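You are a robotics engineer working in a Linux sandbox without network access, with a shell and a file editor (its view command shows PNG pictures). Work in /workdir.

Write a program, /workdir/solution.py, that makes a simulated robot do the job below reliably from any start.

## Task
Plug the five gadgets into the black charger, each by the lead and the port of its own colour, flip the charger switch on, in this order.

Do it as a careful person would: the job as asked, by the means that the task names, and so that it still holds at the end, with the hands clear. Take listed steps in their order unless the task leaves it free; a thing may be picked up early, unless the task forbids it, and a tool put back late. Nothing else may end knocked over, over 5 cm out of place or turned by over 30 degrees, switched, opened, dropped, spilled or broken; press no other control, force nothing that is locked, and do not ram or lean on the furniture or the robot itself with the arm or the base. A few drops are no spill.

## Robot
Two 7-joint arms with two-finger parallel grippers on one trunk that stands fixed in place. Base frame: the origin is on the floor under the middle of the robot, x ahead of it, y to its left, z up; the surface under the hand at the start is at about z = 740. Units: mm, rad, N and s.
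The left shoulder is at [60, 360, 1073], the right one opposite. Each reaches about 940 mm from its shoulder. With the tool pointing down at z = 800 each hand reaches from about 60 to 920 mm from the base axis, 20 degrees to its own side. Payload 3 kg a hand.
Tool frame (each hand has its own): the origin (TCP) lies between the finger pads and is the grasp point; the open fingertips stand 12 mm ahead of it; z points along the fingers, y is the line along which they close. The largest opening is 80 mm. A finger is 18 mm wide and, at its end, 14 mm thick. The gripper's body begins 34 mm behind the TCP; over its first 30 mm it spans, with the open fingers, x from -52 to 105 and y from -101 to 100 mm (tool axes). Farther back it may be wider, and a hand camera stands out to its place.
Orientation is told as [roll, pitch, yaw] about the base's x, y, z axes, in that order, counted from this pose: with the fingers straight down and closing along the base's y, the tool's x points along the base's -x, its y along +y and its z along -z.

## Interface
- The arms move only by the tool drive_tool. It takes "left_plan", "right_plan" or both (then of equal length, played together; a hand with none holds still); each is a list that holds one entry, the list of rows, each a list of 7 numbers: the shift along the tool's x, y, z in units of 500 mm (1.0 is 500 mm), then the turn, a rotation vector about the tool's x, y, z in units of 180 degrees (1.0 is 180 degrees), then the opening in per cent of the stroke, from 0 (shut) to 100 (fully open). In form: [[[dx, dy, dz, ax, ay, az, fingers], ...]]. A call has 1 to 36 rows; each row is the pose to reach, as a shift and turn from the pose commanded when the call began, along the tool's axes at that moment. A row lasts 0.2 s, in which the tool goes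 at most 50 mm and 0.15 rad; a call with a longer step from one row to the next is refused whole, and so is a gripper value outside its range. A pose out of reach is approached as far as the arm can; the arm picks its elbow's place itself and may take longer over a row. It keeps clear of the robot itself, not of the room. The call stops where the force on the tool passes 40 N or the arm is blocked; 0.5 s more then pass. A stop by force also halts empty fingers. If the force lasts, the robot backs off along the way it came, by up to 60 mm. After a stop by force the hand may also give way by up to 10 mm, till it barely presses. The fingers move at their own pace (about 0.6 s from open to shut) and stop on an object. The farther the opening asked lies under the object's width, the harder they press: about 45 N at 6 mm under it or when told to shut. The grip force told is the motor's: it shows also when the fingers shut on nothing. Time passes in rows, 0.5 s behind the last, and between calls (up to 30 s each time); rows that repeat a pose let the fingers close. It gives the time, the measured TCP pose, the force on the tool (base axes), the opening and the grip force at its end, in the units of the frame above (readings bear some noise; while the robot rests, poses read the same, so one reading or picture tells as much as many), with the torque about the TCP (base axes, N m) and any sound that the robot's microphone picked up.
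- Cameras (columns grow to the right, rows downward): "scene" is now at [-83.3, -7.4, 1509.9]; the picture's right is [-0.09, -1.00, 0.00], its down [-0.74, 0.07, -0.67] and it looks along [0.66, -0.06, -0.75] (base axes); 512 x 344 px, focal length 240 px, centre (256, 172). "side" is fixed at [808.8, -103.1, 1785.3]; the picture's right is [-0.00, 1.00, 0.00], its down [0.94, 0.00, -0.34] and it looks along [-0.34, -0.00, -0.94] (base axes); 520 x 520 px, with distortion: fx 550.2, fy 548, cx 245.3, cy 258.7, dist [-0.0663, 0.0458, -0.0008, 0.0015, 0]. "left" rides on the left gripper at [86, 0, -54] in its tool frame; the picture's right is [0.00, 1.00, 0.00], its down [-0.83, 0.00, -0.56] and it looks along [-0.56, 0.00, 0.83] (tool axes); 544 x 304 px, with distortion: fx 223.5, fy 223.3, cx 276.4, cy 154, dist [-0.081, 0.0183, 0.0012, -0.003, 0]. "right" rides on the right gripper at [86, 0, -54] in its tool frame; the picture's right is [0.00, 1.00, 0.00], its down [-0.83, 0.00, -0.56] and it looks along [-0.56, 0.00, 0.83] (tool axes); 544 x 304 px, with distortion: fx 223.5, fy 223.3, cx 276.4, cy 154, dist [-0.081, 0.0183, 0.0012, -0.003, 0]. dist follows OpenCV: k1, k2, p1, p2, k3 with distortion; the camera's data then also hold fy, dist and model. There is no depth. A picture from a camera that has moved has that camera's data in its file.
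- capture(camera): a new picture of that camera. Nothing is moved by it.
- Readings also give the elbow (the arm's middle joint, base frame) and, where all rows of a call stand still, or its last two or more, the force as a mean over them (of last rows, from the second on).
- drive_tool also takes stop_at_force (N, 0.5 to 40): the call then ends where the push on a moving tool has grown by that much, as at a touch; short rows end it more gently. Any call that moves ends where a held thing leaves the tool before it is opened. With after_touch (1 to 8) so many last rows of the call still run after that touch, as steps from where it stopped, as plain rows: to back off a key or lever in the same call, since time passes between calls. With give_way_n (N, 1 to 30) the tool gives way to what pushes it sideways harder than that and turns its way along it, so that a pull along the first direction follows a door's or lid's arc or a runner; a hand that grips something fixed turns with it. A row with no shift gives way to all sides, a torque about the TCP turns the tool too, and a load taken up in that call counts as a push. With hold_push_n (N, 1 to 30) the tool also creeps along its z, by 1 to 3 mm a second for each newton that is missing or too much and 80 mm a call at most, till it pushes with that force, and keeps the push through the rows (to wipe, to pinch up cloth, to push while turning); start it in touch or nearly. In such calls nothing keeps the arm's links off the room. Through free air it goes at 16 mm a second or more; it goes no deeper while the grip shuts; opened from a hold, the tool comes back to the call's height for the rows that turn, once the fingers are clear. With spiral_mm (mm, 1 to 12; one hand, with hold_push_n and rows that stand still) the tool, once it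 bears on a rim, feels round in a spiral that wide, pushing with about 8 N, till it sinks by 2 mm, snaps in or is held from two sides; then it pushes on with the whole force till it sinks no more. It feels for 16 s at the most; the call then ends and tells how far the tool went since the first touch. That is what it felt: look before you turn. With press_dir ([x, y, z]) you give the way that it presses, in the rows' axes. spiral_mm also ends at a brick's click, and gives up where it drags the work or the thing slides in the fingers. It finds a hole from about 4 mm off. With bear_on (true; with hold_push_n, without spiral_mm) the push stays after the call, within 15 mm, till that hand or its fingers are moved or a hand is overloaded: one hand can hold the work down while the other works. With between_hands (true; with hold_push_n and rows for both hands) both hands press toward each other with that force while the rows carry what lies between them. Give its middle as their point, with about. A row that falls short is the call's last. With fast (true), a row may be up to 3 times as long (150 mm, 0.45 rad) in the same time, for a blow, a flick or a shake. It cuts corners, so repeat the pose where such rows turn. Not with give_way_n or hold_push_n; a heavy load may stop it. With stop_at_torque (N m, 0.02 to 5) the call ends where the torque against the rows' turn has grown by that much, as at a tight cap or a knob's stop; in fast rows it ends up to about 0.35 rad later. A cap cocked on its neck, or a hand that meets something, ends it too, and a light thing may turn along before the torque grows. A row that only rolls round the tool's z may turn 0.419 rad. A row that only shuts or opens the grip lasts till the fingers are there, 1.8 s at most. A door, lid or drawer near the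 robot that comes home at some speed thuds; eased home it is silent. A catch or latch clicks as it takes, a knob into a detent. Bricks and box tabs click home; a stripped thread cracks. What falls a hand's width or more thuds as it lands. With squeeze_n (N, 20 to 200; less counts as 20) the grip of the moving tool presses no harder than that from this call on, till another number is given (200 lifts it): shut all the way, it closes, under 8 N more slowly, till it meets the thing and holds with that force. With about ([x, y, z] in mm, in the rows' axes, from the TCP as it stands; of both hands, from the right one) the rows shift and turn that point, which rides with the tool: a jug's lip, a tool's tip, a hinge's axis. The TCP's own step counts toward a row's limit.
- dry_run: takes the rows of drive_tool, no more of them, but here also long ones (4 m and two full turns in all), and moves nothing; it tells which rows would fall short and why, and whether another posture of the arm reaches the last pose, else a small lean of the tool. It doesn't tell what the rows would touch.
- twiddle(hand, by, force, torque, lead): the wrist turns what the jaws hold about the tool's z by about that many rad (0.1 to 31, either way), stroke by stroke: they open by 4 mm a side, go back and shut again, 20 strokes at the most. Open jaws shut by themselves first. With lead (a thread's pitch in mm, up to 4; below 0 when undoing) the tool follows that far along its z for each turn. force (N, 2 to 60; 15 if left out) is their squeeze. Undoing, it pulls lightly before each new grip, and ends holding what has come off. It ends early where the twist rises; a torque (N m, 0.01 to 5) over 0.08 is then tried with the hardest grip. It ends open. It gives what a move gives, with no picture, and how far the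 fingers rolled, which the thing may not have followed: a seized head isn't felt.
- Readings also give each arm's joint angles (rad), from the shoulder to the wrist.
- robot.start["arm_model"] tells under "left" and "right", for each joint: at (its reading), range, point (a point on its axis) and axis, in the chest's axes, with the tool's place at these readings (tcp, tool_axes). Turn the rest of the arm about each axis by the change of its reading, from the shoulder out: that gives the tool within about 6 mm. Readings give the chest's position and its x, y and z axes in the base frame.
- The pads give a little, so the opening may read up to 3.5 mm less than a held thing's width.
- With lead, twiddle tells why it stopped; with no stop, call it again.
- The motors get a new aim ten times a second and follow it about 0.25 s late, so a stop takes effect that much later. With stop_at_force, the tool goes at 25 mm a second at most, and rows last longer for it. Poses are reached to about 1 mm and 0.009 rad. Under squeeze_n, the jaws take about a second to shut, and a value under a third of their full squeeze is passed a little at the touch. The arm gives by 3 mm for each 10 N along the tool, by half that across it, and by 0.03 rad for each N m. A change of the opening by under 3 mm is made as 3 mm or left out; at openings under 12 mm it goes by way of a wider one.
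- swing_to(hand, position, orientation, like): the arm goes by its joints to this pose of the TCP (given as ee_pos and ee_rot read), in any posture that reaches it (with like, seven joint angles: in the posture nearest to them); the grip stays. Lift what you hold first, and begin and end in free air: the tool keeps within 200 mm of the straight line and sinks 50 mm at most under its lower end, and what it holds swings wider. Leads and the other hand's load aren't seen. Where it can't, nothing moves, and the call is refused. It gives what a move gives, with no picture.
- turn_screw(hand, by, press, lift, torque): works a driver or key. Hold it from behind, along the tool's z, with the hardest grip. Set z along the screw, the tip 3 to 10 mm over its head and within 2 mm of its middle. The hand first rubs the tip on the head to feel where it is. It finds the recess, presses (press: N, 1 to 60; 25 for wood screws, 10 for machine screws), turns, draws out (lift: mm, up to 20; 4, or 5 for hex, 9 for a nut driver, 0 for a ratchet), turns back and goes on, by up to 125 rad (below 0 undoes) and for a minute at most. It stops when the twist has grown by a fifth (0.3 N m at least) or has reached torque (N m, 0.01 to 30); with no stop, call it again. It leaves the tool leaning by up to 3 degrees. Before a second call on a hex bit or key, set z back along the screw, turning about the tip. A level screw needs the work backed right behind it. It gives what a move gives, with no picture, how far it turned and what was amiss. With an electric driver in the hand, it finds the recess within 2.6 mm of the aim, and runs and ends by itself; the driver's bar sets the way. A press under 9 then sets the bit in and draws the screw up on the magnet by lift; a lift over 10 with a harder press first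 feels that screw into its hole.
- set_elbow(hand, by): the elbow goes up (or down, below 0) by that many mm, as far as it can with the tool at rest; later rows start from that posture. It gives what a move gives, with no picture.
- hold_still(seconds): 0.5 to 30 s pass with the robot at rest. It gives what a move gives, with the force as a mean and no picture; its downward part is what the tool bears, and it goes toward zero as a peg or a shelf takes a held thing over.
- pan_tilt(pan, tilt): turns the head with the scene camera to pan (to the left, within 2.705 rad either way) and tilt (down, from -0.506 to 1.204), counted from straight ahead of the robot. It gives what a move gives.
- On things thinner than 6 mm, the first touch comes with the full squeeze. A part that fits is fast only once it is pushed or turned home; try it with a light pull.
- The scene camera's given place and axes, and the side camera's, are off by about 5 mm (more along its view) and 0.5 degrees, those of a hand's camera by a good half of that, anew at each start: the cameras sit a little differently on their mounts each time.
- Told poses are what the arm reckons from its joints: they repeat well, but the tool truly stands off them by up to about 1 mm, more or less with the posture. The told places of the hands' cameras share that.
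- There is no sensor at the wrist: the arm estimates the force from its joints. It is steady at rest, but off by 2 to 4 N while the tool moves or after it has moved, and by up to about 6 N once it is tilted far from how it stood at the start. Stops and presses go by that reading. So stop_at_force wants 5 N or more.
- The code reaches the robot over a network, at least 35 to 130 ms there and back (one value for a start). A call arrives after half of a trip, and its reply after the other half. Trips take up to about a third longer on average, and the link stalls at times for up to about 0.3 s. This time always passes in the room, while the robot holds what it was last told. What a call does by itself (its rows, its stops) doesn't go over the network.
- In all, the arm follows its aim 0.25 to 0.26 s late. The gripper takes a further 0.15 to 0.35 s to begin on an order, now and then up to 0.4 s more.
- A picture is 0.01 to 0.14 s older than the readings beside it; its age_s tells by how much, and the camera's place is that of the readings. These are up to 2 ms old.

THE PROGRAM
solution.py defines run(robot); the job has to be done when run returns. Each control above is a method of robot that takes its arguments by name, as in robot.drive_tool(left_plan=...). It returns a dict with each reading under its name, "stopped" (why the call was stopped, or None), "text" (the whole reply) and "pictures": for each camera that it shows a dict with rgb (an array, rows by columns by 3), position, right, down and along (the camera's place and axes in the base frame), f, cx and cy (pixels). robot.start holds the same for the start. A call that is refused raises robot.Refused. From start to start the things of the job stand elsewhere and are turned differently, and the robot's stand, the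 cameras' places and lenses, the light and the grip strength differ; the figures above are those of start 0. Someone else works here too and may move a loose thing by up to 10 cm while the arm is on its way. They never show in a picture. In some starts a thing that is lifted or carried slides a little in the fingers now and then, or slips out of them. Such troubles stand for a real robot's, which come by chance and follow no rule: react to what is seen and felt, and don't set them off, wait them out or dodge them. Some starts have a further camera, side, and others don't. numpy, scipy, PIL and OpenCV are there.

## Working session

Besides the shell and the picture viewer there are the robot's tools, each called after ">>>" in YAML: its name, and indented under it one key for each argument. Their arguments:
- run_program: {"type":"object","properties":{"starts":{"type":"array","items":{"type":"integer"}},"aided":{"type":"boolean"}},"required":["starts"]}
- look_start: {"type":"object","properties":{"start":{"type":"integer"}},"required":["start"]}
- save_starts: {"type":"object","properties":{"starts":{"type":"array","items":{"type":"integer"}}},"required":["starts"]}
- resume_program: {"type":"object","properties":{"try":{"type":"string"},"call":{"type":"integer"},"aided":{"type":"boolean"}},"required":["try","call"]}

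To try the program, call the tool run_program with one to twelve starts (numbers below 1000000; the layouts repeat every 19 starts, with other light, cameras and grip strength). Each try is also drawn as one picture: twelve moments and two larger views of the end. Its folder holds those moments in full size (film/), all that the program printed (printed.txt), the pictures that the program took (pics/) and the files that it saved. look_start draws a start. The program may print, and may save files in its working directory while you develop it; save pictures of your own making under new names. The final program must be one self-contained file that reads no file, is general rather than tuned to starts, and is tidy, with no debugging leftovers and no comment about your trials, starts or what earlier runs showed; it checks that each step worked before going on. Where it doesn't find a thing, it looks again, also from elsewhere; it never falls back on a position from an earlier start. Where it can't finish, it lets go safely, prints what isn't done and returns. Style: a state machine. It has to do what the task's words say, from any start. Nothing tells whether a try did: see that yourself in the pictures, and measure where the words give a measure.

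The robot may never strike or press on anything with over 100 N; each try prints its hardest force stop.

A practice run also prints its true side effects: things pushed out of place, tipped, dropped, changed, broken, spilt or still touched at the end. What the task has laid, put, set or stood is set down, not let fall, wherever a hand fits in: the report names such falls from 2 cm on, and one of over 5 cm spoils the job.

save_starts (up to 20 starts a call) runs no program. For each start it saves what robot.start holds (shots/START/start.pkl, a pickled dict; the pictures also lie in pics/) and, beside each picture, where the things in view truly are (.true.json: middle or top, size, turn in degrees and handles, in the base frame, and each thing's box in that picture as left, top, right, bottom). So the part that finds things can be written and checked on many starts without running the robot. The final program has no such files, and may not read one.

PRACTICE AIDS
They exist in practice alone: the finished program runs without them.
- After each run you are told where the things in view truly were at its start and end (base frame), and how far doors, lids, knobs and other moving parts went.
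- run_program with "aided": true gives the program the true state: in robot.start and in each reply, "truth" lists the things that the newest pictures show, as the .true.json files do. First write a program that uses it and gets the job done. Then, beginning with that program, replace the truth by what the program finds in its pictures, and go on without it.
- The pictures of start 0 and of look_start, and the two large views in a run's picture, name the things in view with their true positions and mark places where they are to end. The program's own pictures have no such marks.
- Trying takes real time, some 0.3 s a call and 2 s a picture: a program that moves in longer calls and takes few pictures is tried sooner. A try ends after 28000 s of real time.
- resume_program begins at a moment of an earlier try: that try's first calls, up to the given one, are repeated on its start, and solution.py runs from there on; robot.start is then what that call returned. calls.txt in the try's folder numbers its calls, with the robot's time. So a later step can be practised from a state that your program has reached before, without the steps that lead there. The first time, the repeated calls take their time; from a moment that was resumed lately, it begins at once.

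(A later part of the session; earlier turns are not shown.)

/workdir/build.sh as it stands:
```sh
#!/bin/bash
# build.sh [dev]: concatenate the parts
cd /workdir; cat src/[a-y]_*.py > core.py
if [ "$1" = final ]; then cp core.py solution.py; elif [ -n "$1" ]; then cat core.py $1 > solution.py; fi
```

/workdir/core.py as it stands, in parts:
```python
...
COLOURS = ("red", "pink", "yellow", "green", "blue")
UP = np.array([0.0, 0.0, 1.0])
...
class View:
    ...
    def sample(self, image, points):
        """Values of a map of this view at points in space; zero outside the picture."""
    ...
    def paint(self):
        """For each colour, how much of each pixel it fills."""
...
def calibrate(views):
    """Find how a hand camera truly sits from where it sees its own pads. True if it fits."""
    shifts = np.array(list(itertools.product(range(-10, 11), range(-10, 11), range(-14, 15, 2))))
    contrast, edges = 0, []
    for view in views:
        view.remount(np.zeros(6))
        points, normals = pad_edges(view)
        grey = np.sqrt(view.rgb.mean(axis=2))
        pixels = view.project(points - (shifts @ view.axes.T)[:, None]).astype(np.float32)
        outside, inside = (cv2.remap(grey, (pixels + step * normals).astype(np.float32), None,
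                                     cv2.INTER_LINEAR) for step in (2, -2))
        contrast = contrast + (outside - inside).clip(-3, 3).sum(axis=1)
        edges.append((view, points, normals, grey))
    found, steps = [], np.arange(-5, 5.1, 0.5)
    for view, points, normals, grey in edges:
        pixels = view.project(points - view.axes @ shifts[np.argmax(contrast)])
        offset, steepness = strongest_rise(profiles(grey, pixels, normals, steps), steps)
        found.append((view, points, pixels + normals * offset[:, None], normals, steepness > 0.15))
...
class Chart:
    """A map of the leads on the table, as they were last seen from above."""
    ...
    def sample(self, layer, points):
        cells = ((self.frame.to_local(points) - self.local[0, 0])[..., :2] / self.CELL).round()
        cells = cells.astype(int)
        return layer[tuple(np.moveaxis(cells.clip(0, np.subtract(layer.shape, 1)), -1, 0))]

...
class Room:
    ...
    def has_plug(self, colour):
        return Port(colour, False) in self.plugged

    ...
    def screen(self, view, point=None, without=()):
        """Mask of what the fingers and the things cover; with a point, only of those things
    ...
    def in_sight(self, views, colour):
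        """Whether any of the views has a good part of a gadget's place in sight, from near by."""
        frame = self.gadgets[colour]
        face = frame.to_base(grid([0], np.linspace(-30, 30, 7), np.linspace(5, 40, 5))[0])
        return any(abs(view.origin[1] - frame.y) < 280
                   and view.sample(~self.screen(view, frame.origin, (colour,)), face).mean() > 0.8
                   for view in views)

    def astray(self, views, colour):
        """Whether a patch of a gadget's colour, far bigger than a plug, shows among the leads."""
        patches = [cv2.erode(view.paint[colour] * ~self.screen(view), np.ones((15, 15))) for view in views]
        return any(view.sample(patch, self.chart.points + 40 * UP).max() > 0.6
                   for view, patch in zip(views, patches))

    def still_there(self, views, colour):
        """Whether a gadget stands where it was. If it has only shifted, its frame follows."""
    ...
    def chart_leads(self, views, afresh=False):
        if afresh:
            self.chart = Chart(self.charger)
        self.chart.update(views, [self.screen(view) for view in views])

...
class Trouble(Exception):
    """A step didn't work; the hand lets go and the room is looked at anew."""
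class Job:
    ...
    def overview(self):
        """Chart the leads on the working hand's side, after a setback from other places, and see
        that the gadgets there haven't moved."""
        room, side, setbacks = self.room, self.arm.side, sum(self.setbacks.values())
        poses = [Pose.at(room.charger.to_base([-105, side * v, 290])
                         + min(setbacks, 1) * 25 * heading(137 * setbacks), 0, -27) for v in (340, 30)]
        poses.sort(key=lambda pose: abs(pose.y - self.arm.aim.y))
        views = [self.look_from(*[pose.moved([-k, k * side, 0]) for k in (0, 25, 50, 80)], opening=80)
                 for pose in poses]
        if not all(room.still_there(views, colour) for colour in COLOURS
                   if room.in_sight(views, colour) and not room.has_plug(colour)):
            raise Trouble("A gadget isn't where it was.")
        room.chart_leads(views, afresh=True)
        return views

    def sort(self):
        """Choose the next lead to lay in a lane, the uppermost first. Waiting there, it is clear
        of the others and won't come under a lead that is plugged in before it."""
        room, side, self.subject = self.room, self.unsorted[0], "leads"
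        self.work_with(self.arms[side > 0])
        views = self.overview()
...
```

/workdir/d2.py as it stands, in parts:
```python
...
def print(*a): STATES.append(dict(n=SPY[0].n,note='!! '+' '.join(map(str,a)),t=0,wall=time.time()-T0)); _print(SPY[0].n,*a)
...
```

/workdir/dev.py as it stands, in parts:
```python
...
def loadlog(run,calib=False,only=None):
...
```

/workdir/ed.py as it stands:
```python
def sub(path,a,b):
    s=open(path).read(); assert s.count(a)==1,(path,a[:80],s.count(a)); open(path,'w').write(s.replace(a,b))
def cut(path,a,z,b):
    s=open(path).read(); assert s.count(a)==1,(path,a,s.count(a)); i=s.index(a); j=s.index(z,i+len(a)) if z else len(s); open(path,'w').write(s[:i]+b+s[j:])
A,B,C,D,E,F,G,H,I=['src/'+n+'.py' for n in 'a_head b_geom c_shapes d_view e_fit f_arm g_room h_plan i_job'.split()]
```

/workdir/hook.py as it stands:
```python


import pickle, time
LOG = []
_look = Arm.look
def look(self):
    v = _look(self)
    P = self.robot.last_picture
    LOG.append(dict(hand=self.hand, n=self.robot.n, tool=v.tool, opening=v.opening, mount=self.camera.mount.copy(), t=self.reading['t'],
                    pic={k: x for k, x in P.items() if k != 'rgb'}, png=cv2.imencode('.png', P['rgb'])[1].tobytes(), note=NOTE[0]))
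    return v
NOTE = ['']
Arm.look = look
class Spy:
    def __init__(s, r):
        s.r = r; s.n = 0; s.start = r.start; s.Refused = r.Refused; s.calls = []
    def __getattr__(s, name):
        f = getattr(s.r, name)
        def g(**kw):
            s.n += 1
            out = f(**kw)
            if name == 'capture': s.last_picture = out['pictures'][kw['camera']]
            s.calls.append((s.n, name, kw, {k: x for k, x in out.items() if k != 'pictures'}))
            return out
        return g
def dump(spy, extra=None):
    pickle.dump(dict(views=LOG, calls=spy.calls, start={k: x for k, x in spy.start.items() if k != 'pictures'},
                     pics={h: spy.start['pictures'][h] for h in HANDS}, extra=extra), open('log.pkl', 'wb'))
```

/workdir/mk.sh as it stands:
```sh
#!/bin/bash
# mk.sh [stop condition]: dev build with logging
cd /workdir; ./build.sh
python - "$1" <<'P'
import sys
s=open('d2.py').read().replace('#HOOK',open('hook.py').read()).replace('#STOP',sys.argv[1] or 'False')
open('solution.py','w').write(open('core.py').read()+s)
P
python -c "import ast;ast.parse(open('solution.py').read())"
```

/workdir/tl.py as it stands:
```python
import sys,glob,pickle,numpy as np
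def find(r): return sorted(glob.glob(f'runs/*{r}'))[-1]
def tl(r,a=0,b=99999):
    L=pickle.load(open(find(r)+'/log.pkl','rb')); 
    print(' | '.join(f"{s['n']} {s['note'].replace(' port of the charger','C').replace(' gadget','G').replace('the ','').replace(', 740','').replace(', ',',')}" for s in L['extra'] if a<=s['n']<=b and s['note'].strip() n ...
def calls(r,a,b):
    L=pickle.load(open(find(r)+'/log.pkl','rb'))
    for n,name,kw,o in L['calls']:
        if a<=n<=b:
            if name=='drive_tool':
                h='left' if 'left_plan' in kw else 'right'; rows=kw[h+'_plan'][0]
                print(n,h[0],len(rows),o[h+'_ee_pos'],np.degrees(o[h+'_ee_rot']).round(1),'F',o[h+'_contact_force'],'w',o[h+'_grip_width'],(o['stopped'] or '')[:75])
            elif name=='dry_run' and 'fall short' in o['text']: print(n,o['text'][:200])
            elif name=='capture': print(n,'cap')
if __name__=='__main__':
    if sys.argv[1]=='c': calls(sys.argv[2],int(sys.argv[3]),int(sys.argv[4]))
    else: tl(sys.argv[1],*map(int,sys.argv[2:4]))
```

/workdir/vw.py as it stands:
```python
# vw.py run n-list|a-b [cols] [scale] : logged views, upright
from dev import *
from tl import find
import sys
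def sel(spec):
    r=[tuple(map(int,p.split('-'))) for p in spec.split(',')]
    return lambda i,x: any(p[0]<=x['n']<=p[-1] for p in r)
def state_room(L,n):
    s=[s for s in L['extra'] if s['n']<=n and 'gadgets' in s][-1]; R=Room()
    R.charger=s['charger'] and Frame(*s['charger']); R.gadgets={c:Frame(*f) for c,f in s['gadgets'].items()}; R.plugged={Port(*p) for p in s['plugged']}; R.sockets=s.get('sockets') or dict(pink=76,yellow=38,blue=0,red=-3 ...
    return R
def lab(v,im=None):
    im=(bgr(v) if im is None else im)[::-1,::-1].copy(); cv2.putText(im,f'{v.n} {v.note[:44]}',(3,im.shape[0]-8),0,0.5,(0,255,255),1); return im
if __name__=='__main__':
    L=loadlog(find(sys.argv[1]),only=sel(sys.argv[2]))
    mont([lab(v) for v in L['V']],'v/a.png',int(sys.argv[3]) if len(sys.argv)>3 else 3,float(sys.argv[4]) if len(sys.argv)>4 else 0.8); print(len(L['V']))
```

```bash
cd /workdir && cat t83.py; ls runs | tail -30
```

```text
from vw import *
res=[];ims=[]
for d in sorted(sum([glob.glob(f'runs/{r}_*') for r in sys.argv[1:]],[])):
    try: L=loadlog(d,only=lambda i,x:x['note'].startswith(('choose','sort')))
    except Exception: continue
    ch=None
    while L['V']:
        v=L['V'].pop(0); R=state_room(L,v.n); R.chart=ch=ch or Chart(R.charger); sc=~R.screen(v)
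        for c in COLOURS:
            m=v.sample(cv2.erode(v.paint[c]*sc,np.ones((15,15))),ch.points+40*UP).max()
            if m>0.25: res.append((round(float(m),2),d[-4:],v.n,c))
print(sorted(res,reverse=True))
022_start1042
022_start1043
022_start1044
023_start1037
023_start1038
023_start1045
023_start1046
023_start1047
023_start1048
024_start1049
024_start1050
024_start1051
024_start1052
024_start1053
024_start1054
024_start1055
024_start1056
024_start1057
024_start1058
024_start1059
024_start1060
025_start1051
026_start1051
027_start1051
028_start1045
028_start1048
028_start1050
028_start1053
028_start1055
028_start1056
```

```bash
cd /workdir && sed -n 300,345p src/i_job.py; cat vw.py
```

```text
    def shelve(self, colour, plugs):
        """Lift a lead by its bend and lay it in its lane. Where the bend can't be taken, first
        draw one end aside."""
        plan, port, self.subject = self.plan, self.next_port(colour), (colour, "lane")
        self.times_laid[colour] += 1
        if plugs and self.hoist(colour, partial(plan.lane_hoists, colour=colour, plugs=plugs,
                                                lane=self.room.lane(colour))):
            self.room.enqueue(colour)
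            return self.sort
        for plug in sorted(plugs, key=lambda plug: plug.x + 100 * (not plan.lies_free(plug))):
            if any(plan.loose_grasps(self.arm, plug)) and plan.plug_sights(self.arm, plug):
                return partial(self.pick, port, plug, self.arm)
        return partial(self.tow, port, plugs[0] if plugs else None)

    def hoist(self, colour, ways):
        """Move a lead by its cord, in the first of the planned ways that an arm can follow after
        a closer look. False if there is none, or the fingers miss the cord."""
        arms = sorted(self.arms, key=lambda arm: arm is not self.arm)
        arm, (_, spot, _) = next(((arm, way) for arm in arms for way in ways(arm)), (None, [None] * 3))
        if arm is None:
            return False
        self.work_with(arm)
        self.sight_table(spot)
        for grasp, spot, path in itertools.islice(ways(arm), 24):
            if arm.reaches(arm.wound(grasp.pose(spot)), *path):
                held = self.pinch(grasp, spot) < 2 and 0.5 < arm.width < 6
                self.room.misses = [] if held else self.room.misses[-2:] + [spot]
                if held:
                    self.move(*path[:4], step=22, rest=4)
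                    self.move(*path[4:], step=15)
                    arm.grip(80)
                    self.resting_height = None
                self.let_go()
                self.unhook(colour)
                return held
        return False

    def unhook(self, colour):
        """A cord that is let go may spring up and fall over a finger. If so, lower the hand till
        the cord stands by itself, and draw the finger out from under it."""
        arm = self.arm
        for _ in range(3):
            if (way := arm.look().snag(colour)) is None:
                return
            low = replace(arm.aim, z=self.room.table + 27)
# vw.py run n-list|a-b [cols] [scale] : logged views, upright
from dev import *
from tl import find
import sys
def sel(spec):
    r=[tuple(map(int,p.split('-'))) for p in spec.split(',')]
    return lambda i,x: any(p[0]<=x['n']<=p[-1] for p in r)
def state_room(L,n):
    s=[s for s in L['extra'] if s['n']<=n and 'gadgets' in s][-1]; R=Room()
    R.charger=s['charger'] and Frame(*s['charger']); R.gadgets={c:Frame(*f) for c,f in s['gadgets'].items()}; R.plugged={Port(*p) for p in s['plugged']}; R.sockets=s.get('sockets') or dict(pink=76,yellow=38,blue=0,red=-38,green=-76)
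    return R
def lab(v,im=None):
    im=(bgr(v) if im is None else im)[::-1,::-1].copy(); cv2.putText(im,f'{v.n} {v.note[:44]}',(3,im.shape[0]-8),0,0.5,(0,255,255),1); return im
if __name__=='__main__':
    L=loadlog(find(sys.argv[1]),only=sel(sys.argv[2]))
    mont([lab(v) for v in L['V']],'v/a.png',int(sys.argv[3]) if len(sys.argv)>3 else 3,float(sys.argv[4]) if len(sys.argv)>4 else 0.8); print(len(L['V']))
```

```bash
cd /workdir && cat src/h_plan.py
```

```text
# --------------------------------------------------------------------------- planning

PLUG_OPENING, PUSH_OPENING = 24.0, 36.0
PUSH_LEAN, PUSH_HEIGHT = 40.0, 38.0
PUSH_TIP = 12 * np.sin(np.radians(PUSH_LEAN)) + 9 * np.cos(np.radians(PUSH_LEAN))
LAYING_RUN, CORD = 80.0, 4.0
PORT_SIGHTS = ((-70, 0, 130), (-50, 0, 66), (-60, 22, 95), (-60, -22, 95), (-95, 0, 80))


@dataclass(frozen=True)
class Grasp:
    """How the hand stands to a plug: its angles, and how far along the plug and above the
    table the fingertips are. Fingers that come down askew turn the plug as they shut."""
    lean: float
    roll: float = 0.0
    turn: float = 0.0
    along: float = -5.0
    lift: float = 1.0
    skew: float = 0.0

    @cached_property
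    def tips(self):
        half = PLUG_OPENING / 2 + 14
        return box(-9, 9, -half, half, 12, 12) @ Pose(0, 0, 0, self.turn, self.lean,
                                                      self.roll).rotation.T

    def ground(self, near, far=27):
        """Points under the fingers, within these distances from the plug's middle line."""
        across = np.arange(near, far, 1.5)
        return Frame(self.along, 0, 0, self.skew).to_base(
            grid(np.arange(-10, 11, 2), np.r_[-across, across], [3]).reshape(-1, 3))

    def pose(self, plug):
        (u, v, _), spot = self.tips.mean(axis=0), plug.shifted(self.along, turn=self.skew)
        return Pose.at(spot.to_base([-u, -v, self.lift - self.tips[:, 2].min()]),
                       spot.yaw + self.turn, self.lean, self.roll)


FIRM_GRASPS = [Grasp(24), Grasp(28, along=-8), Grasp(17)]
ANY_GRASPS = [Grasp(lean, roll, turn, along, skew=skew) for skew in (0, 20, -20)
              for roll in (0, 10, -10) for turn in (0, 180) for lean in (15, 0, 28) for along in (-3, 4, -10)]
CORD_GRASPS = [Grasp(lean, 0, turn, 0, 0.3) for lean in (0, 15, 28) for turn in (0, 180)]


class Planner:
    """Finds moves that the arms can make without touching what they shouldn't."""

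    def __init__(self, room, arms):
        self.room, self.arms = room, arms

    def nearer_first(self, point):
        return sorted(self.arms, key=lambda arm: -arm.side * point[1])

    def fits(self, arm, poses, opening, margin, **options):
        return (max(map(arm.strain, poses)) < 0.994
                and self.room.hand_clearance(arm, poses, opening, **options) >= margin)

    def fitting(self, arm, poses, opening, margin=12):
        return [pose for pose in poses if self.fits(arm, [pose], opening, margin)]

    def routes(self, arm, goal, opening):
        """Free paths to a pose, the shortest first."""
        room, ends = self.room, [arm.aim, arm.wound(goal)]
        margin = min([11] + [room.hand_clearance(arm, [pose], opening) for pose in ends]) - 1
        front = room.charger.x if room.charger else np.inf
        paths = {}
        for height, back in itertools.product((0, 130, 200, 290), (-np.inf, 110, 170)):
            limit = front - back if back > 0 else np.inf
            paths[tuple(replace(pose.at_least(room.table + height), x=min(pose.x, limit))
                        for pose in ends)] = None
        for path in sorted(([ends[0], *middle, ends[1]] for middle in paths),
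                           key=lambda path: len(between(path, 10, 90))):
            if (max(map(arm.stretch, path[1:])) < max(0.994, arm.stretch(arm.aim) + 0.001)
                    and room.hand_clearance(arm, path, opening) >= margin):
                yield path[1:]

    def drift(self, colour):
        """The v at which a push brings a gadget to the batten, and how far it can be steered."""
        gap, v, turn = self.room.stance(colour)
        return v + max(gap, 0) * np.tan(np.radians(turn / 2)), 0.15 * gap + 4 if gap > -8 else -1

    def slots(self):
        """For each gadget the v at which it is to be backed: all in a row beside the charger, as
        near as can be to where a push brings them, with more room for those that are carried.
        Once one of a row has its plug, they all keep their places."""
        room, slots = self.room, {}
        for side in (1, -1):
            row = sorted((colour for colour in COLOURS if side * GADGETS[colour].side > 0),
                         key=HALF_LEAD.get)
            if any(map(room.has_plug, row)):
                slots.update({colour: room.charger.to_local(room.backed[colour].origin)[1]
                              for colour in row})
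                continue
            natural, play = np.transpose([self.drift(colour) for colour in row])
            halves = np.array([GADGETS[colour].width / 2 + 2 for colour in row])
            packed = CHARGER[2][3] + 2 * np.cumsum(halves) - halves
            spare = BATTEN[3] - 28 - packed[-1]
            weights = np.array([5.0 if room.is_backed(colour) else 1.0 for colour in row])
            weights[(play < 0) | (side * natural < packed - play)] = 0.05
            gaps, _ = nnls(np.tri(len(row)) * weights[:, None],
                           np.clip(side * natural - packed, 0, spare) * weights)
            gaps = np.append(gaps, spare - gaps.sum())
            for k, colour in enumerate(row):
                if abs(packed[k] + gaps[:k + 1].sum() - side * natural[k]) > max(play[k], 0):
                    margin = min(28, (gaps[k] + gaps[k + 1]) / 2)
                    gaps[k:k + 2] += np.clip(0, margin - gaps[k], gaps[k + 1] - margin) * np.array([1, -1])
                slots[colour] = side * (packed[k] + gaps[:k + 1].sum())
        return slots

    def gadget_sights(self, arm, colour):
        frame = self.room.gadgets[colour]
        return self.fitting(arm, [
            Pose.at(Frame.at(frame.origin, yaw).to_base(point), yaw, lean)
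            for yaw in (frame.yaw, 0) for point, lean in (
                ((-85, 0, 150), 0), ((-70, 0, 200), -5), ((-60, 0, 260), -15), ((-150, 0, 260), 0))], 80)

    def stages(self, colour, v):
        """Where a gadget may be set down: before its slot or, on the way, behind the batten."""
        room = self.room
        gaps = [8, 20] + [BATTEN[0] - BATTEN[1] - GADGETS[colour].depth - 5] * int(
            room.stance(colour)[0] < -8)
        frames = [room.slot(colour, v, gap) for gap in gaps]
        if abs(room.stance(colour)[1] - v) < 4 and abs(room.stance(colour)[2]) < 4:
            return frames[:1] if frames[0].distance(room.gadgets[colour]) > 8 else []
        return frames

    def push(self, arm, colour, v):
        """Poses in which the fingertips push a gadget's face toward its slot, as far as its
        neighbours leave room for the hand, and about how far it then still has to go."""
        room, depth = self.room, GADGETS[colour].depth
        natural, play = self.drift(colour)
        if abs(v - natural) > play:
            return None
        backs = [frame.shifted(depth) for frame in (room.gadgets[colour], room.slot(colour, v))]
        backs = [Pose.at(back.origin, back.yaw) for back in backs]
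        frames = [Frame.at(back.position, back.yaw).shifted(-depth)
                  for back in backs[:1] + between(backs, 4, 2)]
        if room.gadget_clearance(colour, frames, without=("batten",)) < -2:
            return None
        poses = [Pose.at(frame.to_base([-PUSH_TIP, 0, PUSH_HEIGHT]), frame.yaw, PUSH_LEAN)
                 for frame in [frames[0].shifted(-12)] + frames]
        poses.insert(0, poses[0].moved(40 * UP - 20 * heading(poses[0].yaw)))
        clear = list(itertools.takewhile(
            lambda pose: self.fits(arm, [pose], PUSH_OPENING, 2, without=(colour,)), poses))
        return (clear, 4 * (len(poses) - len(clear))) if len(clear) >= min(len(poses), 6) else None

    def carry(self, arm, colour, goal):
        """Poses in which a gadget is approached from above, gripped, carried and set down."""
        gadget, start = GADGETS[colour], self.room.gadgets[colour]
        for hold_yaw, lean, flip in itertools.product(
                gadget.hold_yaws, (0, 12, -12, 24, -24, 28, 34, 40), (0, 180)):
            grip = arm.wound(Pose.at(start.to_base(gadget.hold), start.yaw + hold_yaw + flip, lean))
            turn = goal.yaw - start.yaw + gadget.hold_yaws[0] - hold_yaw
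            end = Pose.at(goal.to_base(gadget.hold), grip.yaw + turn, lean)
            if all(self.fits(arm, [pose.moved(45 * UP), pose], 80, 2, without=without)
                   for pose, without in ((grip, ()), (end, (colour,)))):
                if path := self.carrying_path(arm, colour, grip, end, goal):
                    return [grip.moved(45 * UP), grip] + path
        return None

    def carrying_path(self, arm, colour, grip, end, goal):
        """A path with one corner on which the hand and the gadget in it stay clear: the lowest
        with ample room, or else with the most."""
        def clearance(*poses):
            return self.room.gadget_clearance(colour, [
                self.held(colour, pose, goal.yaw - end.yaw) for pose in between(poses, 8, 5)])

        corners = [end] + [
            replace(grip, x=grip.x + ahead * (end.x - grip.x), y=y + wide,
                    yaw=grip.yaw + turned * (end.yaw - grip.yaw))
            for wide in (0, -20, 20) for ahead, y in ((0, end.y), (1, grip.y), (0.35, end.y))
            for turned in (1, 0.5, 0)]
        options = []
        for lift, corner in itertools.product((16, 56, 70), corners):
            path = [pose.moved(lift * UP) for pose in (grip, corner, end)]
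            at_ends = min(clearance(path[0], path[0]), clearance(path[2], path[2]))
            if at_ends > -2 and clearance(path[2], end) > 0:
                room = clearance(*path)
                if room > min(4, at_ends) - 1 and self.fits(arm, path, 80, 3, without=(colour,)):
                    options.append((room, path + [end]))
                    if room > min(14, at_ends) - 1:
                        break
        return max(options, key=lambda option: option[0])[1] if options else None

    @staticmethod
    def held(colour, pose, turn):
        """The frame of a gadget in the hand, which it is turned from by this much."""
        yaw = pose.yaw + turn
        return Frame.at(pose.position - Frame(0, 0, 0, yaw).to_base(GADGETS[colour].hold), yaw)

    def can_take(self, arm, grasp, plug):
        pose = grasp.pose(plug)
        return arm.stretch(pose) > 0.33 and self.fits(arm, [pose.moved(50 * UP), pose], PLUG_OPENING, 3)

    def can_insert(self, arm, grasp, port):
        seat = self.room.seat(port)
        home = grasp.pose(seat)
        return self.fits(arm, [grasp.pose(seat.shifted(-25)), home,
                               home.moved(-45 * home.rotation[:, 2])], PLUG_OPENING, 1.5)

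    def takers(self, port):
        """The arms that can put a plug in a port."""
        return [arm for arm in self.arms if any(self.can_insert(arm, firm, port) for firm in FIRM_GRASPS)]

    def firm_grasp(self, arm, plug, port):
        """A grasp in which an arm can take a plug and put it in a port, or None."""
        seat = self.room.seat(port)
        for grasp in FIRM_GRASPS:
            turn = arm.wound(grasp.pose(plug)).yaw - arm.wound(grasp.pose(seat)).yaw
            if (abs(turn) < 150 and self.can_insert(arm, grasp, port)
                    and self.can_take(arm, grasp, plug)):
                return grasp
        return None

    def has_room(self, grasp, plug):
        """Whether the fingers come down clear of other plugs."""
        chart = self.room.chart
        return chart.sample(chart.bulk, plug.to_base(grasp.ground(13, 31))).mean() < 0.01

    def loose_grasps(self, arm, plug):
        """Grasps in which an arm can move a plug; those with the least cord under the fingers
        first. The fingers shut above any cord."""
        chart, options = self.room.chart, []
        for grasp in filter(partial(self.has_room, plug=plug), ANY_GRASPS):
            cords = chart.sample(chart.cords, plug.to_base(grasp.ground(10))).mean()
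            turn = arm.wound(grasp.pose(plug)).yaw - arm.wound(grasp.pose(self.room.charger)).yaw
            options.append((200 * cords + 2 * abs(grasp.roll) + 0.7 * abs(grasp.skew)
                            + 0.2 * grasp.turn + 0.5 * max(abs(turn) - 180, 0),
                            replace(grasp, lift=CORD + 0.3) if cords > 0.02 else grasp))
        return (grasp for _, grasp in sorted(options, key=lambda option: option[0])
                if self.can_take(arm, grasp, plug))

    def lies_free(self, plug):
        """Whether no lead lies across a plug or where the fingers have to go."""
        chart = self.room.chart

        def covered(points):
            return np.sum(chart.sample(chart.cords, plug.to_base(points)) > 0.5) > 2

        return self.has_room(FIRM_GRASPS[0], plug) and not (covered(FIRM_GRASPS[0].ground(10.5)) or all(
            covered(grid(np.arange(-20, 27, 1.5), (10.5 * side, 12 * side), [3])) for side in (-1, 1)))

    def plug_sights(self, arm, plug):
        """Poses from which a place on the table shows well; those that cramp the arm come last."""
        poses = [Pose.at(plug.origin + ahead * heading(yaw) + height * UP, yaw, lean)
                 for ahead, height, lean in ((45, 80, -5), (45, 130, -10), (10, 110, 10), (70, 250, -25))
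                 for yaw in (plug.yaw, plug.yaw + 180, 0)]
        poses.sort(key=lambda pose: abs(arm.twist(pose)) > 145 or arm.stretch(pose) < 0.34)
        return self.fitting(arm, poses, PLUG_OPENING, 8)

    def within_lead(self, colour, frame):
        return all(frame.distance(anchor) < 2 * HALF_LEAD[colour] - 120
                   for anchor in self.room.anchors(colour))

    def resting_places(self, port, point, run):
        """Clear places for a plug with a run of its cord behind it, the best first. A hand can put
        the plug in its port from there even if its lead turns it somewhat."""
        room, options = self.room, []
        places = room.charger.to_base(
            grid(np.arange(-290, -79, 15), np.arange(-360, 331, 15), [0]).reshape(-1, 3))
        costs = (4000 * room.chart.clutter(port.colour, places)
                 + 0.25 * np.linalg.norm(places - room.frame(port).origin, axis=1))
        for yaw in (-55, -30, 0, 30, 55):
            ways = places - run * heading(yaw) - point
            bends = np.abs(wrap(np.degrees(np.arctan2(ways[:, 1], ways[:, 0])) - yaw))
            options += [(cost, Frame.at(place, yaw)) for cost, place in zip(
                costs + 0.15 * np.linalg.norm(ways, axis=1) + 0.2 * bends, places)]
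        takers = self.takers(port)
        for _, place in sorted(options, key=lambda option: option[0]):
            behind, turned = place.shifted(-run), [place.shifted(turn=turn) for turn in (-35, 35)]
            if (room.charger.to_local(behind.origin)[0] > TABLE_FRONT + 20
                    and self.within_lead(port.colour, place) and self.within_lead(port.colour, behind)
                    and any(all(taker.strain(FIRM_GRASPS[1].pose(frame)) < 0.97 for frame in turned)
                            and all(self.firm_grasp(taker, frame, port) for frame in turned)
                            for taker in takers)):
                yield place

    def resting_place(self, arm, grasp, plug, port):
        """Where the hand can lay a plug that it holds, or None."""
        return next((place for place in self.resting_places(port, plug.origin, LAYING_RUN)
                     if self.can_take(arm, grasp, place)
                     and self.can_take(arm, grasp, place.shifted(-LAYING_RUN))), None)

    def loose_points(self, colour):
        """The points of a lead, except where it hangs from a port."""
        points = self.room.chart.trace(colour)
        for anchor in self.room.anchors(colour):
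            u, v, _ = anchor.to_local(points).T
            points = points[(u < -110) | (np.abs(v) > 35)]
        return points

    def hiding_place(self, colour, turn):
        """Where a plug that doesn't show may be: by turns where its lead is nearest to the table's
        edge or the gadgets, and where it is thickest."""
        chart, points = self.room.chart, self.loose_points(colour)
        u, v, _ = chart.frame.to_local(points).T
        score = np.max([TABLE_FRONT - u, np.abs(v) - TABLE_HALF, u - 10], axis=0)
        if turn % 2 and not self.room.at_edge(points).any():
            score = chart.sample(cv2.blur(chart.leads[colour], (11, 11)), points)
        return points[np.argmax(score)] if len(points) else None

    def runs(self, colour, ends):
        """Points of a lead, and how far along it each is from the nearest of some ends."""
        points = self.loose_points(colour)[::2]
        if not len(points):
            return points, np.zeros(0)
        hops = np.linalg.norm(points[:, None] - points, axis=2)
        starts = [np.argmin(np.linalg.norm(points - end, axis=1)) for end in ends]
        return points, dijkstra(hops + 2 * (hops - 12).clip(0), indices=starts, min_only=True)

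    def cord_spots(self, colour, points, runs, best, play):
        """Where a cord can be pinched alone, within some play of the best run from its end: the
        frames along the cord with their runs, the best first. They keep well away from leads that
        are plugged in, for those may run on unseen beneath it."""
        chart, yaws, flaws = self.room.chart, range(-90, 90, 15), []
        for yaw in yaws:
            on, beside = (points[:, None] + Frame(0, 0, 0, yaw).to_base(offsets) * [1, 1, 0]
                          for offsets in (grid(np.arange(-9, 10, 3), [0], [0]).reshape(-1, 3),
                                          CORD_GRASPS[0].ground(8)))
            flaws.append(100 * (1 - chart.sample(chart.leads[colour], on).mean(axis=1))
                         + 900 * chart.sample(chart.cords + 2 * chart.bulk, beside).mean(axis=1))
        flaw, turn = np.min(flaws, axis=0), np.argmin(flaws, axis=0)
        room = chart.distance_to_others(colour, points)
        usable = ((np.abs(runs - best) < play) & (flaw < 160) & (room > (26 if self.room.plugged else 12))
                  & (chart.frame.to_local(points)[:, 0] > TABLE_FRONT + 18))
        for miss in self.room.misses:
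            usable &= np.linalg.norm(points - miss.origin, axis=1) > 40
        order, spots = np.argsort(np.abs(runs - best) + 4 * (35 - room).clip(0) + flaw), []
        for k in order[usable[order]]:
            spot = Frame(*points[k, :2], self.room.table, yaws[turn[k]])
            if all(spot.distance(other) > 11 for other, _ in spots):
                spots.append((spot, runs[k]))
        return spots

    def hoists(self, arm, spot, end, length, goal, way, tether=lambda pose: pose):
        """Grasps and paths by which a cord, pinched at a spot, is peeled off the table till a
        length of it hangs free, and is laid out again, pointing a way, with the pinch at a goal.
        On an even slope down, no strand gets slack enough to curl."""
        def arc(pose, foot):
            return [tether(pose.moved((1 - np.cos(angle)) * (foot - pose.position) * [1, 1, 0]
                                      + np.sin(angle) * (length + spare) * UP))
                    for angle, spare in zip(np.radians([25, 55, 90]), (-30, -15, 35))]

        def slope(pose, run):
            return [tether(pose.moved(out * heading(way) + height * UP))
                    for out, height in ((run, length + 35), (run, length - 10), (0, 15))]

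        def hangs_clear(start, stop):
            points = np.linspace((start.position + stop.position) / 2, stop.position, 12)
            return all(self.room.clearance(points * [1, 1, 0] + (self.room.table + z) * UP, 45) > 0
                       for z in (45, 120, 195))

        for grasp in CORD_GRASPS if self.plug_sights(arm, spot) else ():
            first, last = (arm.wound(grasp.pose(frame)) for frame in (spot, goal))
            if abs(first.yaw - last.yaw) > 170 or not self.can_take(arm, grasp, spot):
                continue
            ups = [arc(first, spot.origin + share * (end - spot.origin)) for share in (0.9, 0.5, 0.1)]
            downs = [slope(last, share * length) for share in (1.0, 0.85, 0.7, 0.55)]
            paths = (up + down for down in downs if self.fits(arm, down, 80, 3) for up in ups
                     if hangs_clear(up[-1], down[0]) and self.fits(arm, [first] + up + down, 0, 3))
            if path := next(paths, None):
                yield grasp, spot, path

    def middle_lane(self, arm, colour):
        """The lane within an arm's reach in which a lead has its plugs on clear ground before the
        charger."""
        charger, length = self.room.charger, HALF_LEAD[colour] - 8
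        places = grid(np.arange(-215, -169, 15), np.arange(-165, 81, 15), [0]).reshape(-1, 3)
        costs = (8000 * self.room.chart.clutter(colour, charger.to_base(places), 33)
                 + np.linalg.norm((places - [-185, -60, 0]) * [1, 0.5, 0], axis=1)
                 + [1000 * (arm.stretch(Pose.at(top)) > 0.96)
                    for top in charger.to_base(places + (length + 75) * UP)])
        u, v, _ = places[np.argmin(costs)]
        return charger.shifted(u, v, -np.degrees(np.arccos((u + 255) / length))).shifted(-length)

    def lane_hoists(self, arm, colour, plugs, lane):
        """Ways to lift a whole lead by its bend and lay it in a lane. There are none if the bend
        stands on edge, for the lead would then come down twisted."""
        half, plugs = HALF_LEAD[colour] + 13, [plug.origin for plug in plugs]
        points, runs = self.runs(colour, plugs)
        bend, at_edge = points[np.abs(runs - half) < 50, :2], self.room.at_edge(points).any()
        if len(plugs) == 2 and len(bend) >= 10 and not at_edge and (
                np.linalg.eigvalsh(np.cov(bend.T)) < np.square([6.5, 21])).all():
            return
        for spot, run in self.cord_spots(colour, points, runs, half, 130 if at_edge else 175):
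            across = lane.shifted(turn=-np.copysign(90, spot.to_local(points.mean(axis=0))[1]))
            yield from self.hoists(arm, spot, np.mean(plugs, axis=0), half + abs(half - run) + 15,
                                   across, lane.yaw)

    def end_hoists(self, arm, port, end, turn):
        """Ways to lift a plug by its cord and lay it in the open, by turns from farther along the
        cord. If it hangs over the table's edge, all that doesn't show of the cord hangs with it."""
        room, colour, length = self.room, port.colour, 2 * HALF_LEAD[port.colour] - 40
        places = list(itertools.islice(self.resting_places(port, end, 100), 0, 40, 8))
        spots = self.cord_spots(colour, *self.runs(colour, [end]), 70 + 45 * (turn % 3), 200)
        anchors = room.anchors(colour)
        for (spot, run), place in itertools.product(spots, places):
            if anchors and room.at_edge(end):
                run = max(run, length - spot.distance(anchors[0]))
            along = place.shifted(PLUG_HALF - run - 30, turn=180 * (spot.to_local(end)[0] < 0))
            if room.charger.to_local(along.origin)[0] > TABLE_FRONT + 15:
                yield from self.hoists(arm, spot, end, run + 30, along, place.yaw,
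                                       partial(self.tethered, anchors, length - run))

    @staticmethod
    def tethered(anchors, length, pose):
        """A pose, drawn in as far as a cord of some length from the anchors requires."""
        for anchor in anchors:
            rise = min(pose.z - anchor.z, 0.85 * length)
            out = (pose.position - anchor.origin) * [1, 1, 0]
            out *= min(1, np.sqrt(length ** 2 - rise ** 2) / np.linalg.norm(out))
            pose = pose.moved(anchor.origin + out + rise * UP - pose.position)
        return pose

    def switch_presses(self):
        """Arms and poses in which the shut fingers touch only the switch's far end, the best first."""
        point, options = self.room.charger.to_base(SWITCH + [10, 0, 2]), []
        for arm, yaw, lean in itertools.product(self.arms, (0, -15, -30, -45, -60, -75, -90, 90),
                                                (-24, -12, 12, 18, 24, 32, 40)):
            pose = Pose(0, 0, 0, yaw, lean)
            tips = box(-9, 9, -14, 14, 12, 12) @ pose.rotation.T
            tips = tips[tips[:, 2] < tips[:, 2].min() + 1]
            pose = pose.moved(point - tips[tips[:, 0] < tips[:, 0].min() + 1].mean(axis=0))
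            path = [pose.moved(30 * UP), pose.moved(-5 * UP)]
            room = self.room.hand_clearance(arm, path, 0, fingers=False)
            if arm.strain(pose) < 0.98 and room > 0:
                options.append((0.1 * abs(lean) + 20 * arm.strain(pose) - min(room, 15), arm, pose))
        return [option[1:] for option in sorted(options, key=lambda option: option[0])]
```

```bash
cd /workdir && ./build.sh && cat > t83.py <<'E'
from vw import *
res=[];ims=[]
for d in sorted(sum([glob.glob(f'runs/{r}_*') for r in sys.argv[1:]],[])):
    try: L=loadlog(d,only=lambda i,x:x['note'].startswith(('choose','sort')))
    except Exception: continue
    ch=None
    while L['V']:
        v=L['V'].pop(0); R=state_room(L,v.n); R.chart=ch=ch or Chart(R.charger); sc=~R.screen(v)
        for c in COLOURS:
            s=v.sample(cv2.erode(v.paint[c]*sc,np.ones((15,15))),ch.points+40*UP)
            m=s.max()
            if m>0.5:
                u,vv,_=ch.local[s>0.5].mean(axis=0)
                res.append((round(float(m),2),d[-4:],v.n,c,int(u),int(vv),int((s>0.5).sum())))
for r in sorted(res,key=lambda r:-r[-1])[:40]: print(r)
print(len(res))
E
timeout 560 python t83.py 024
```

```text
(0.98, '1051', 659, 'pink', -49, 147, 142)
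(1.0, '1051', 656, 'pink', -42, 133, 116)
(0.81, '1059', 275, 'yellow', -42, 501, 7)
(0.82, '1059', 655, 'yellow', -42, 501, 7)
(0.77, '1059', 550, 'yellow', -42, 501, 6)
(0.61, '1051', 1161, 'yellow', -103, -260, 4)
(0.73, '1051', 1182, 'yellow', -101, -261, 4)
(0.68, '1051', 1319, 'yellow', -99, -261, 4)
(0.7, '1051', 1498, 'yellow', -100, -260, 4)
(0.68, '1059', 365, 'yellow', -41, 502, 4)
(0.64, '1051', 1582, 'yellow', -100, -262, 3)
(0.61, '1054', 576, 'yellow', -200, 26, 3)
(0.6, '1059', 634, 'yellow', -42, 501, 3)
(0.52, '1051', 1468, 'yellow', -102, -259, 2)
(0.65, '1052', 358, 'yellow', -83, 411, 2)
(0.56, '1054', 599, 'yellow', -120, -24, 2)
(0.54, '1058', 215, 'red', -29, 502, 2)
(0.59, '1058', 497, 'red', -29, 502, 2)
(0.68, '1058', 515, 'red', -28, 503, 2)
(0.69, '1059', 486, 'yellow', -42, 501, 2)
(0.55, '1059', 523, 'yellow', -40, 503, 2)
(0.5, '1051', 1406, 'yellow', -100, -261, 1)
(0.6, '1051', 1476, 'yellow', -103, -261, 1)
(0.51, '1052', 267, 'yellow', -82, 412, 1)
(0.53, '1058', 193, 'red', -30, 502, 1)
(0.52, '1058', 235, 'red', -30, 502, 1)
(0.63, '1058', 260, 'red', -28, 504, 1)
(0.53, '1058', 421, 'red', -27, 507, 1)
(0.67, '1058', 458, 'red', -28, 504, 1)
29
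```

```bash
cd /workdir && python - <<'E'
from ed import *
sub(G,'''        patches = [cv2.erode(view.paint[colour] * ~self.screen(view), np.ones((15, 15))) for view in views]
        return any(view.sample(patch, self.chart.points + 40 * UP).max() > 0.6
                   for view, patch in zip(views, patches))
''','''        for view in views:
            patches = cv2.erode(view.paint[colour] * ~self.screen(view), np.ones((15, 15)))
            if np.sum(view.sample(patches, self.chart.points + 40 * UP) > 0.5) > 40:
                return True
        return False
''')
sub(I,'''        if not all(room.still_there(views, colour) for colour in COLOURS
                   if room.in_sight(views, colour) and not room.has_plug(colour)):
            raise Trouble("A gadget isn't where it was.")
        room.chart_leads(views, afresh=True)
        return views
''','''        room.chart_leads(views, afresh=True)
        for colour in COLOURS:
            if self.setbacks[colour, "place"] < 3 and (room.astray(views, colour) or (
                    room.in_sight(views, colour) and not room.still_there(views, colour))):
                self.subject = colour, "place"
                raise Trouble(f"The {colour} gadget isn't where it was.")
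        return views
''')
E
./build.sh; timeout 500 python t83.py 022 023 | head -8; cat t62.py | head -60
```

```text
(1.0, '1048', 702, 'red', -123, 539, 26)
(1.0, '1047', 532, 'red', -180, 348, 16)
(1.0, '1048', 575, 'green', -165, 510, 16)
(0.76, '1044', 227, 'yellow', -134, 337, 10)
(0.75, '1044', 253, 'yellow', -134, 337, 8)
(0.7, '1044', 331, 'yellow', -135, 336, 8)
(0.73, '1044', 345, 'yellow', -135, 338, 8)
(0.69, '1044', 208, 'yellow', -135, 336, 7)
import sys,glob,pickle,re
for d in sorted(sum([glob.glob(f'runs/{r}_*') for r in sys.argv[1:]],[])):
    try: L=pickle.load(open(d+'/log.pkl','rb'))
    except Exception as e: print(d,'no log'); continue
    S=L['extra']; order=[]
    for s in S:
        w=s['note'].split()
        if w and w[0]=='insert' and w[2] not in order: order.append(w[2])
    tr=[]
    for s in S:
        n=s['note']
        if n.startswith('!!'):
            c=re.search('red|pink|blue|green|yellow',n); c=c.group(0)[0] if c else ''
            k=next((b for a,b in (('alone','alone'),('hard to','hard'),("won't lie",'lie'),('stopped','STOP'),("isn't where",'where'),('No ','none'),('no room','room'),('no place','place'),('slide','slide'),("doesn't go",'go'),('no plug','noplug')) if a in n),n[3:25])
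            tr.append(f"{s['n']}{c}.{k}")
    print(d[5:],''.join(c[0] for c in order),S[-1]['n'],'lay',sum(s['note'].startswith('lay') for s in S),'tow',sum(s['note'].startswith('tow') for s in S),' '.join(tr))
```

```bash
cd /workdir && python - <<'E'
from ed import *
sub(G,"> 0.5) > 40:\n                return True","> 0.5) > 60:\n                return True")
E
rm -rf src_v25; cp -r src src_v25; ./mk.sh ""; awk '{ if (length($0)>100) n++; if (length($0)>m) m=length($0)} END {print n, m}' core.py; cat d2.py; df -h . | tail -1
```

```text
38 110
#HOOK
STATES=[]
def _wrap(name):
    f=getattr(Job,name)
    def g(self,*a):
        NOTE[0]=name+' '+' '.join(x.hand if isinstance(x,Arm) else str(x) if x is None or isinstance(x,(str,Port)) else str(len(x)) if isinstance(x,list) else str([round(k) for k in (x if isinstance(x,np.ndarray) else astuple(x))]) for x in a)
        R=self.room
        STATES.append(dict(n=self.robot.n,note=NOTE[0],t=max(x.reading['t'] for x in self.arms),wall=time.time()-T0,charger=R.charger and astuple(R.charger),gadgets={c:astuple(f) for c,f in R.gadgets.items()},plugged=[astuple(p) for p in R.plugged],sockets=dict(R.sockets)))
        if STOP(self,name): return None
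        return f(self,*a)
    setattr(Job,name,g)
T0=time.time()
for _n in [n for n in 'survey recover arrange push carry identify sort shelve choose fetch tow pick lay insert inspect switch confirm reseat'.split() if hasattr(Job,n)]: _wrap(_n)
_print=print
def print(*a): STATES.append(dict(n=SPY[0].n,note='!! '+' '.join(map(str,a)),t=0,wall=time.time()-T0)); _print(SPY[0].n,*a)
SPY=[None]
def STOP(job,name): return #STOP
def run(robot):
    SPY[0]=spy=Spy(robot)
    try: Job(spy).run()
    finally: dump(spy,STATES)
/dev/vda        252G  4.5G   77G   6% /
```

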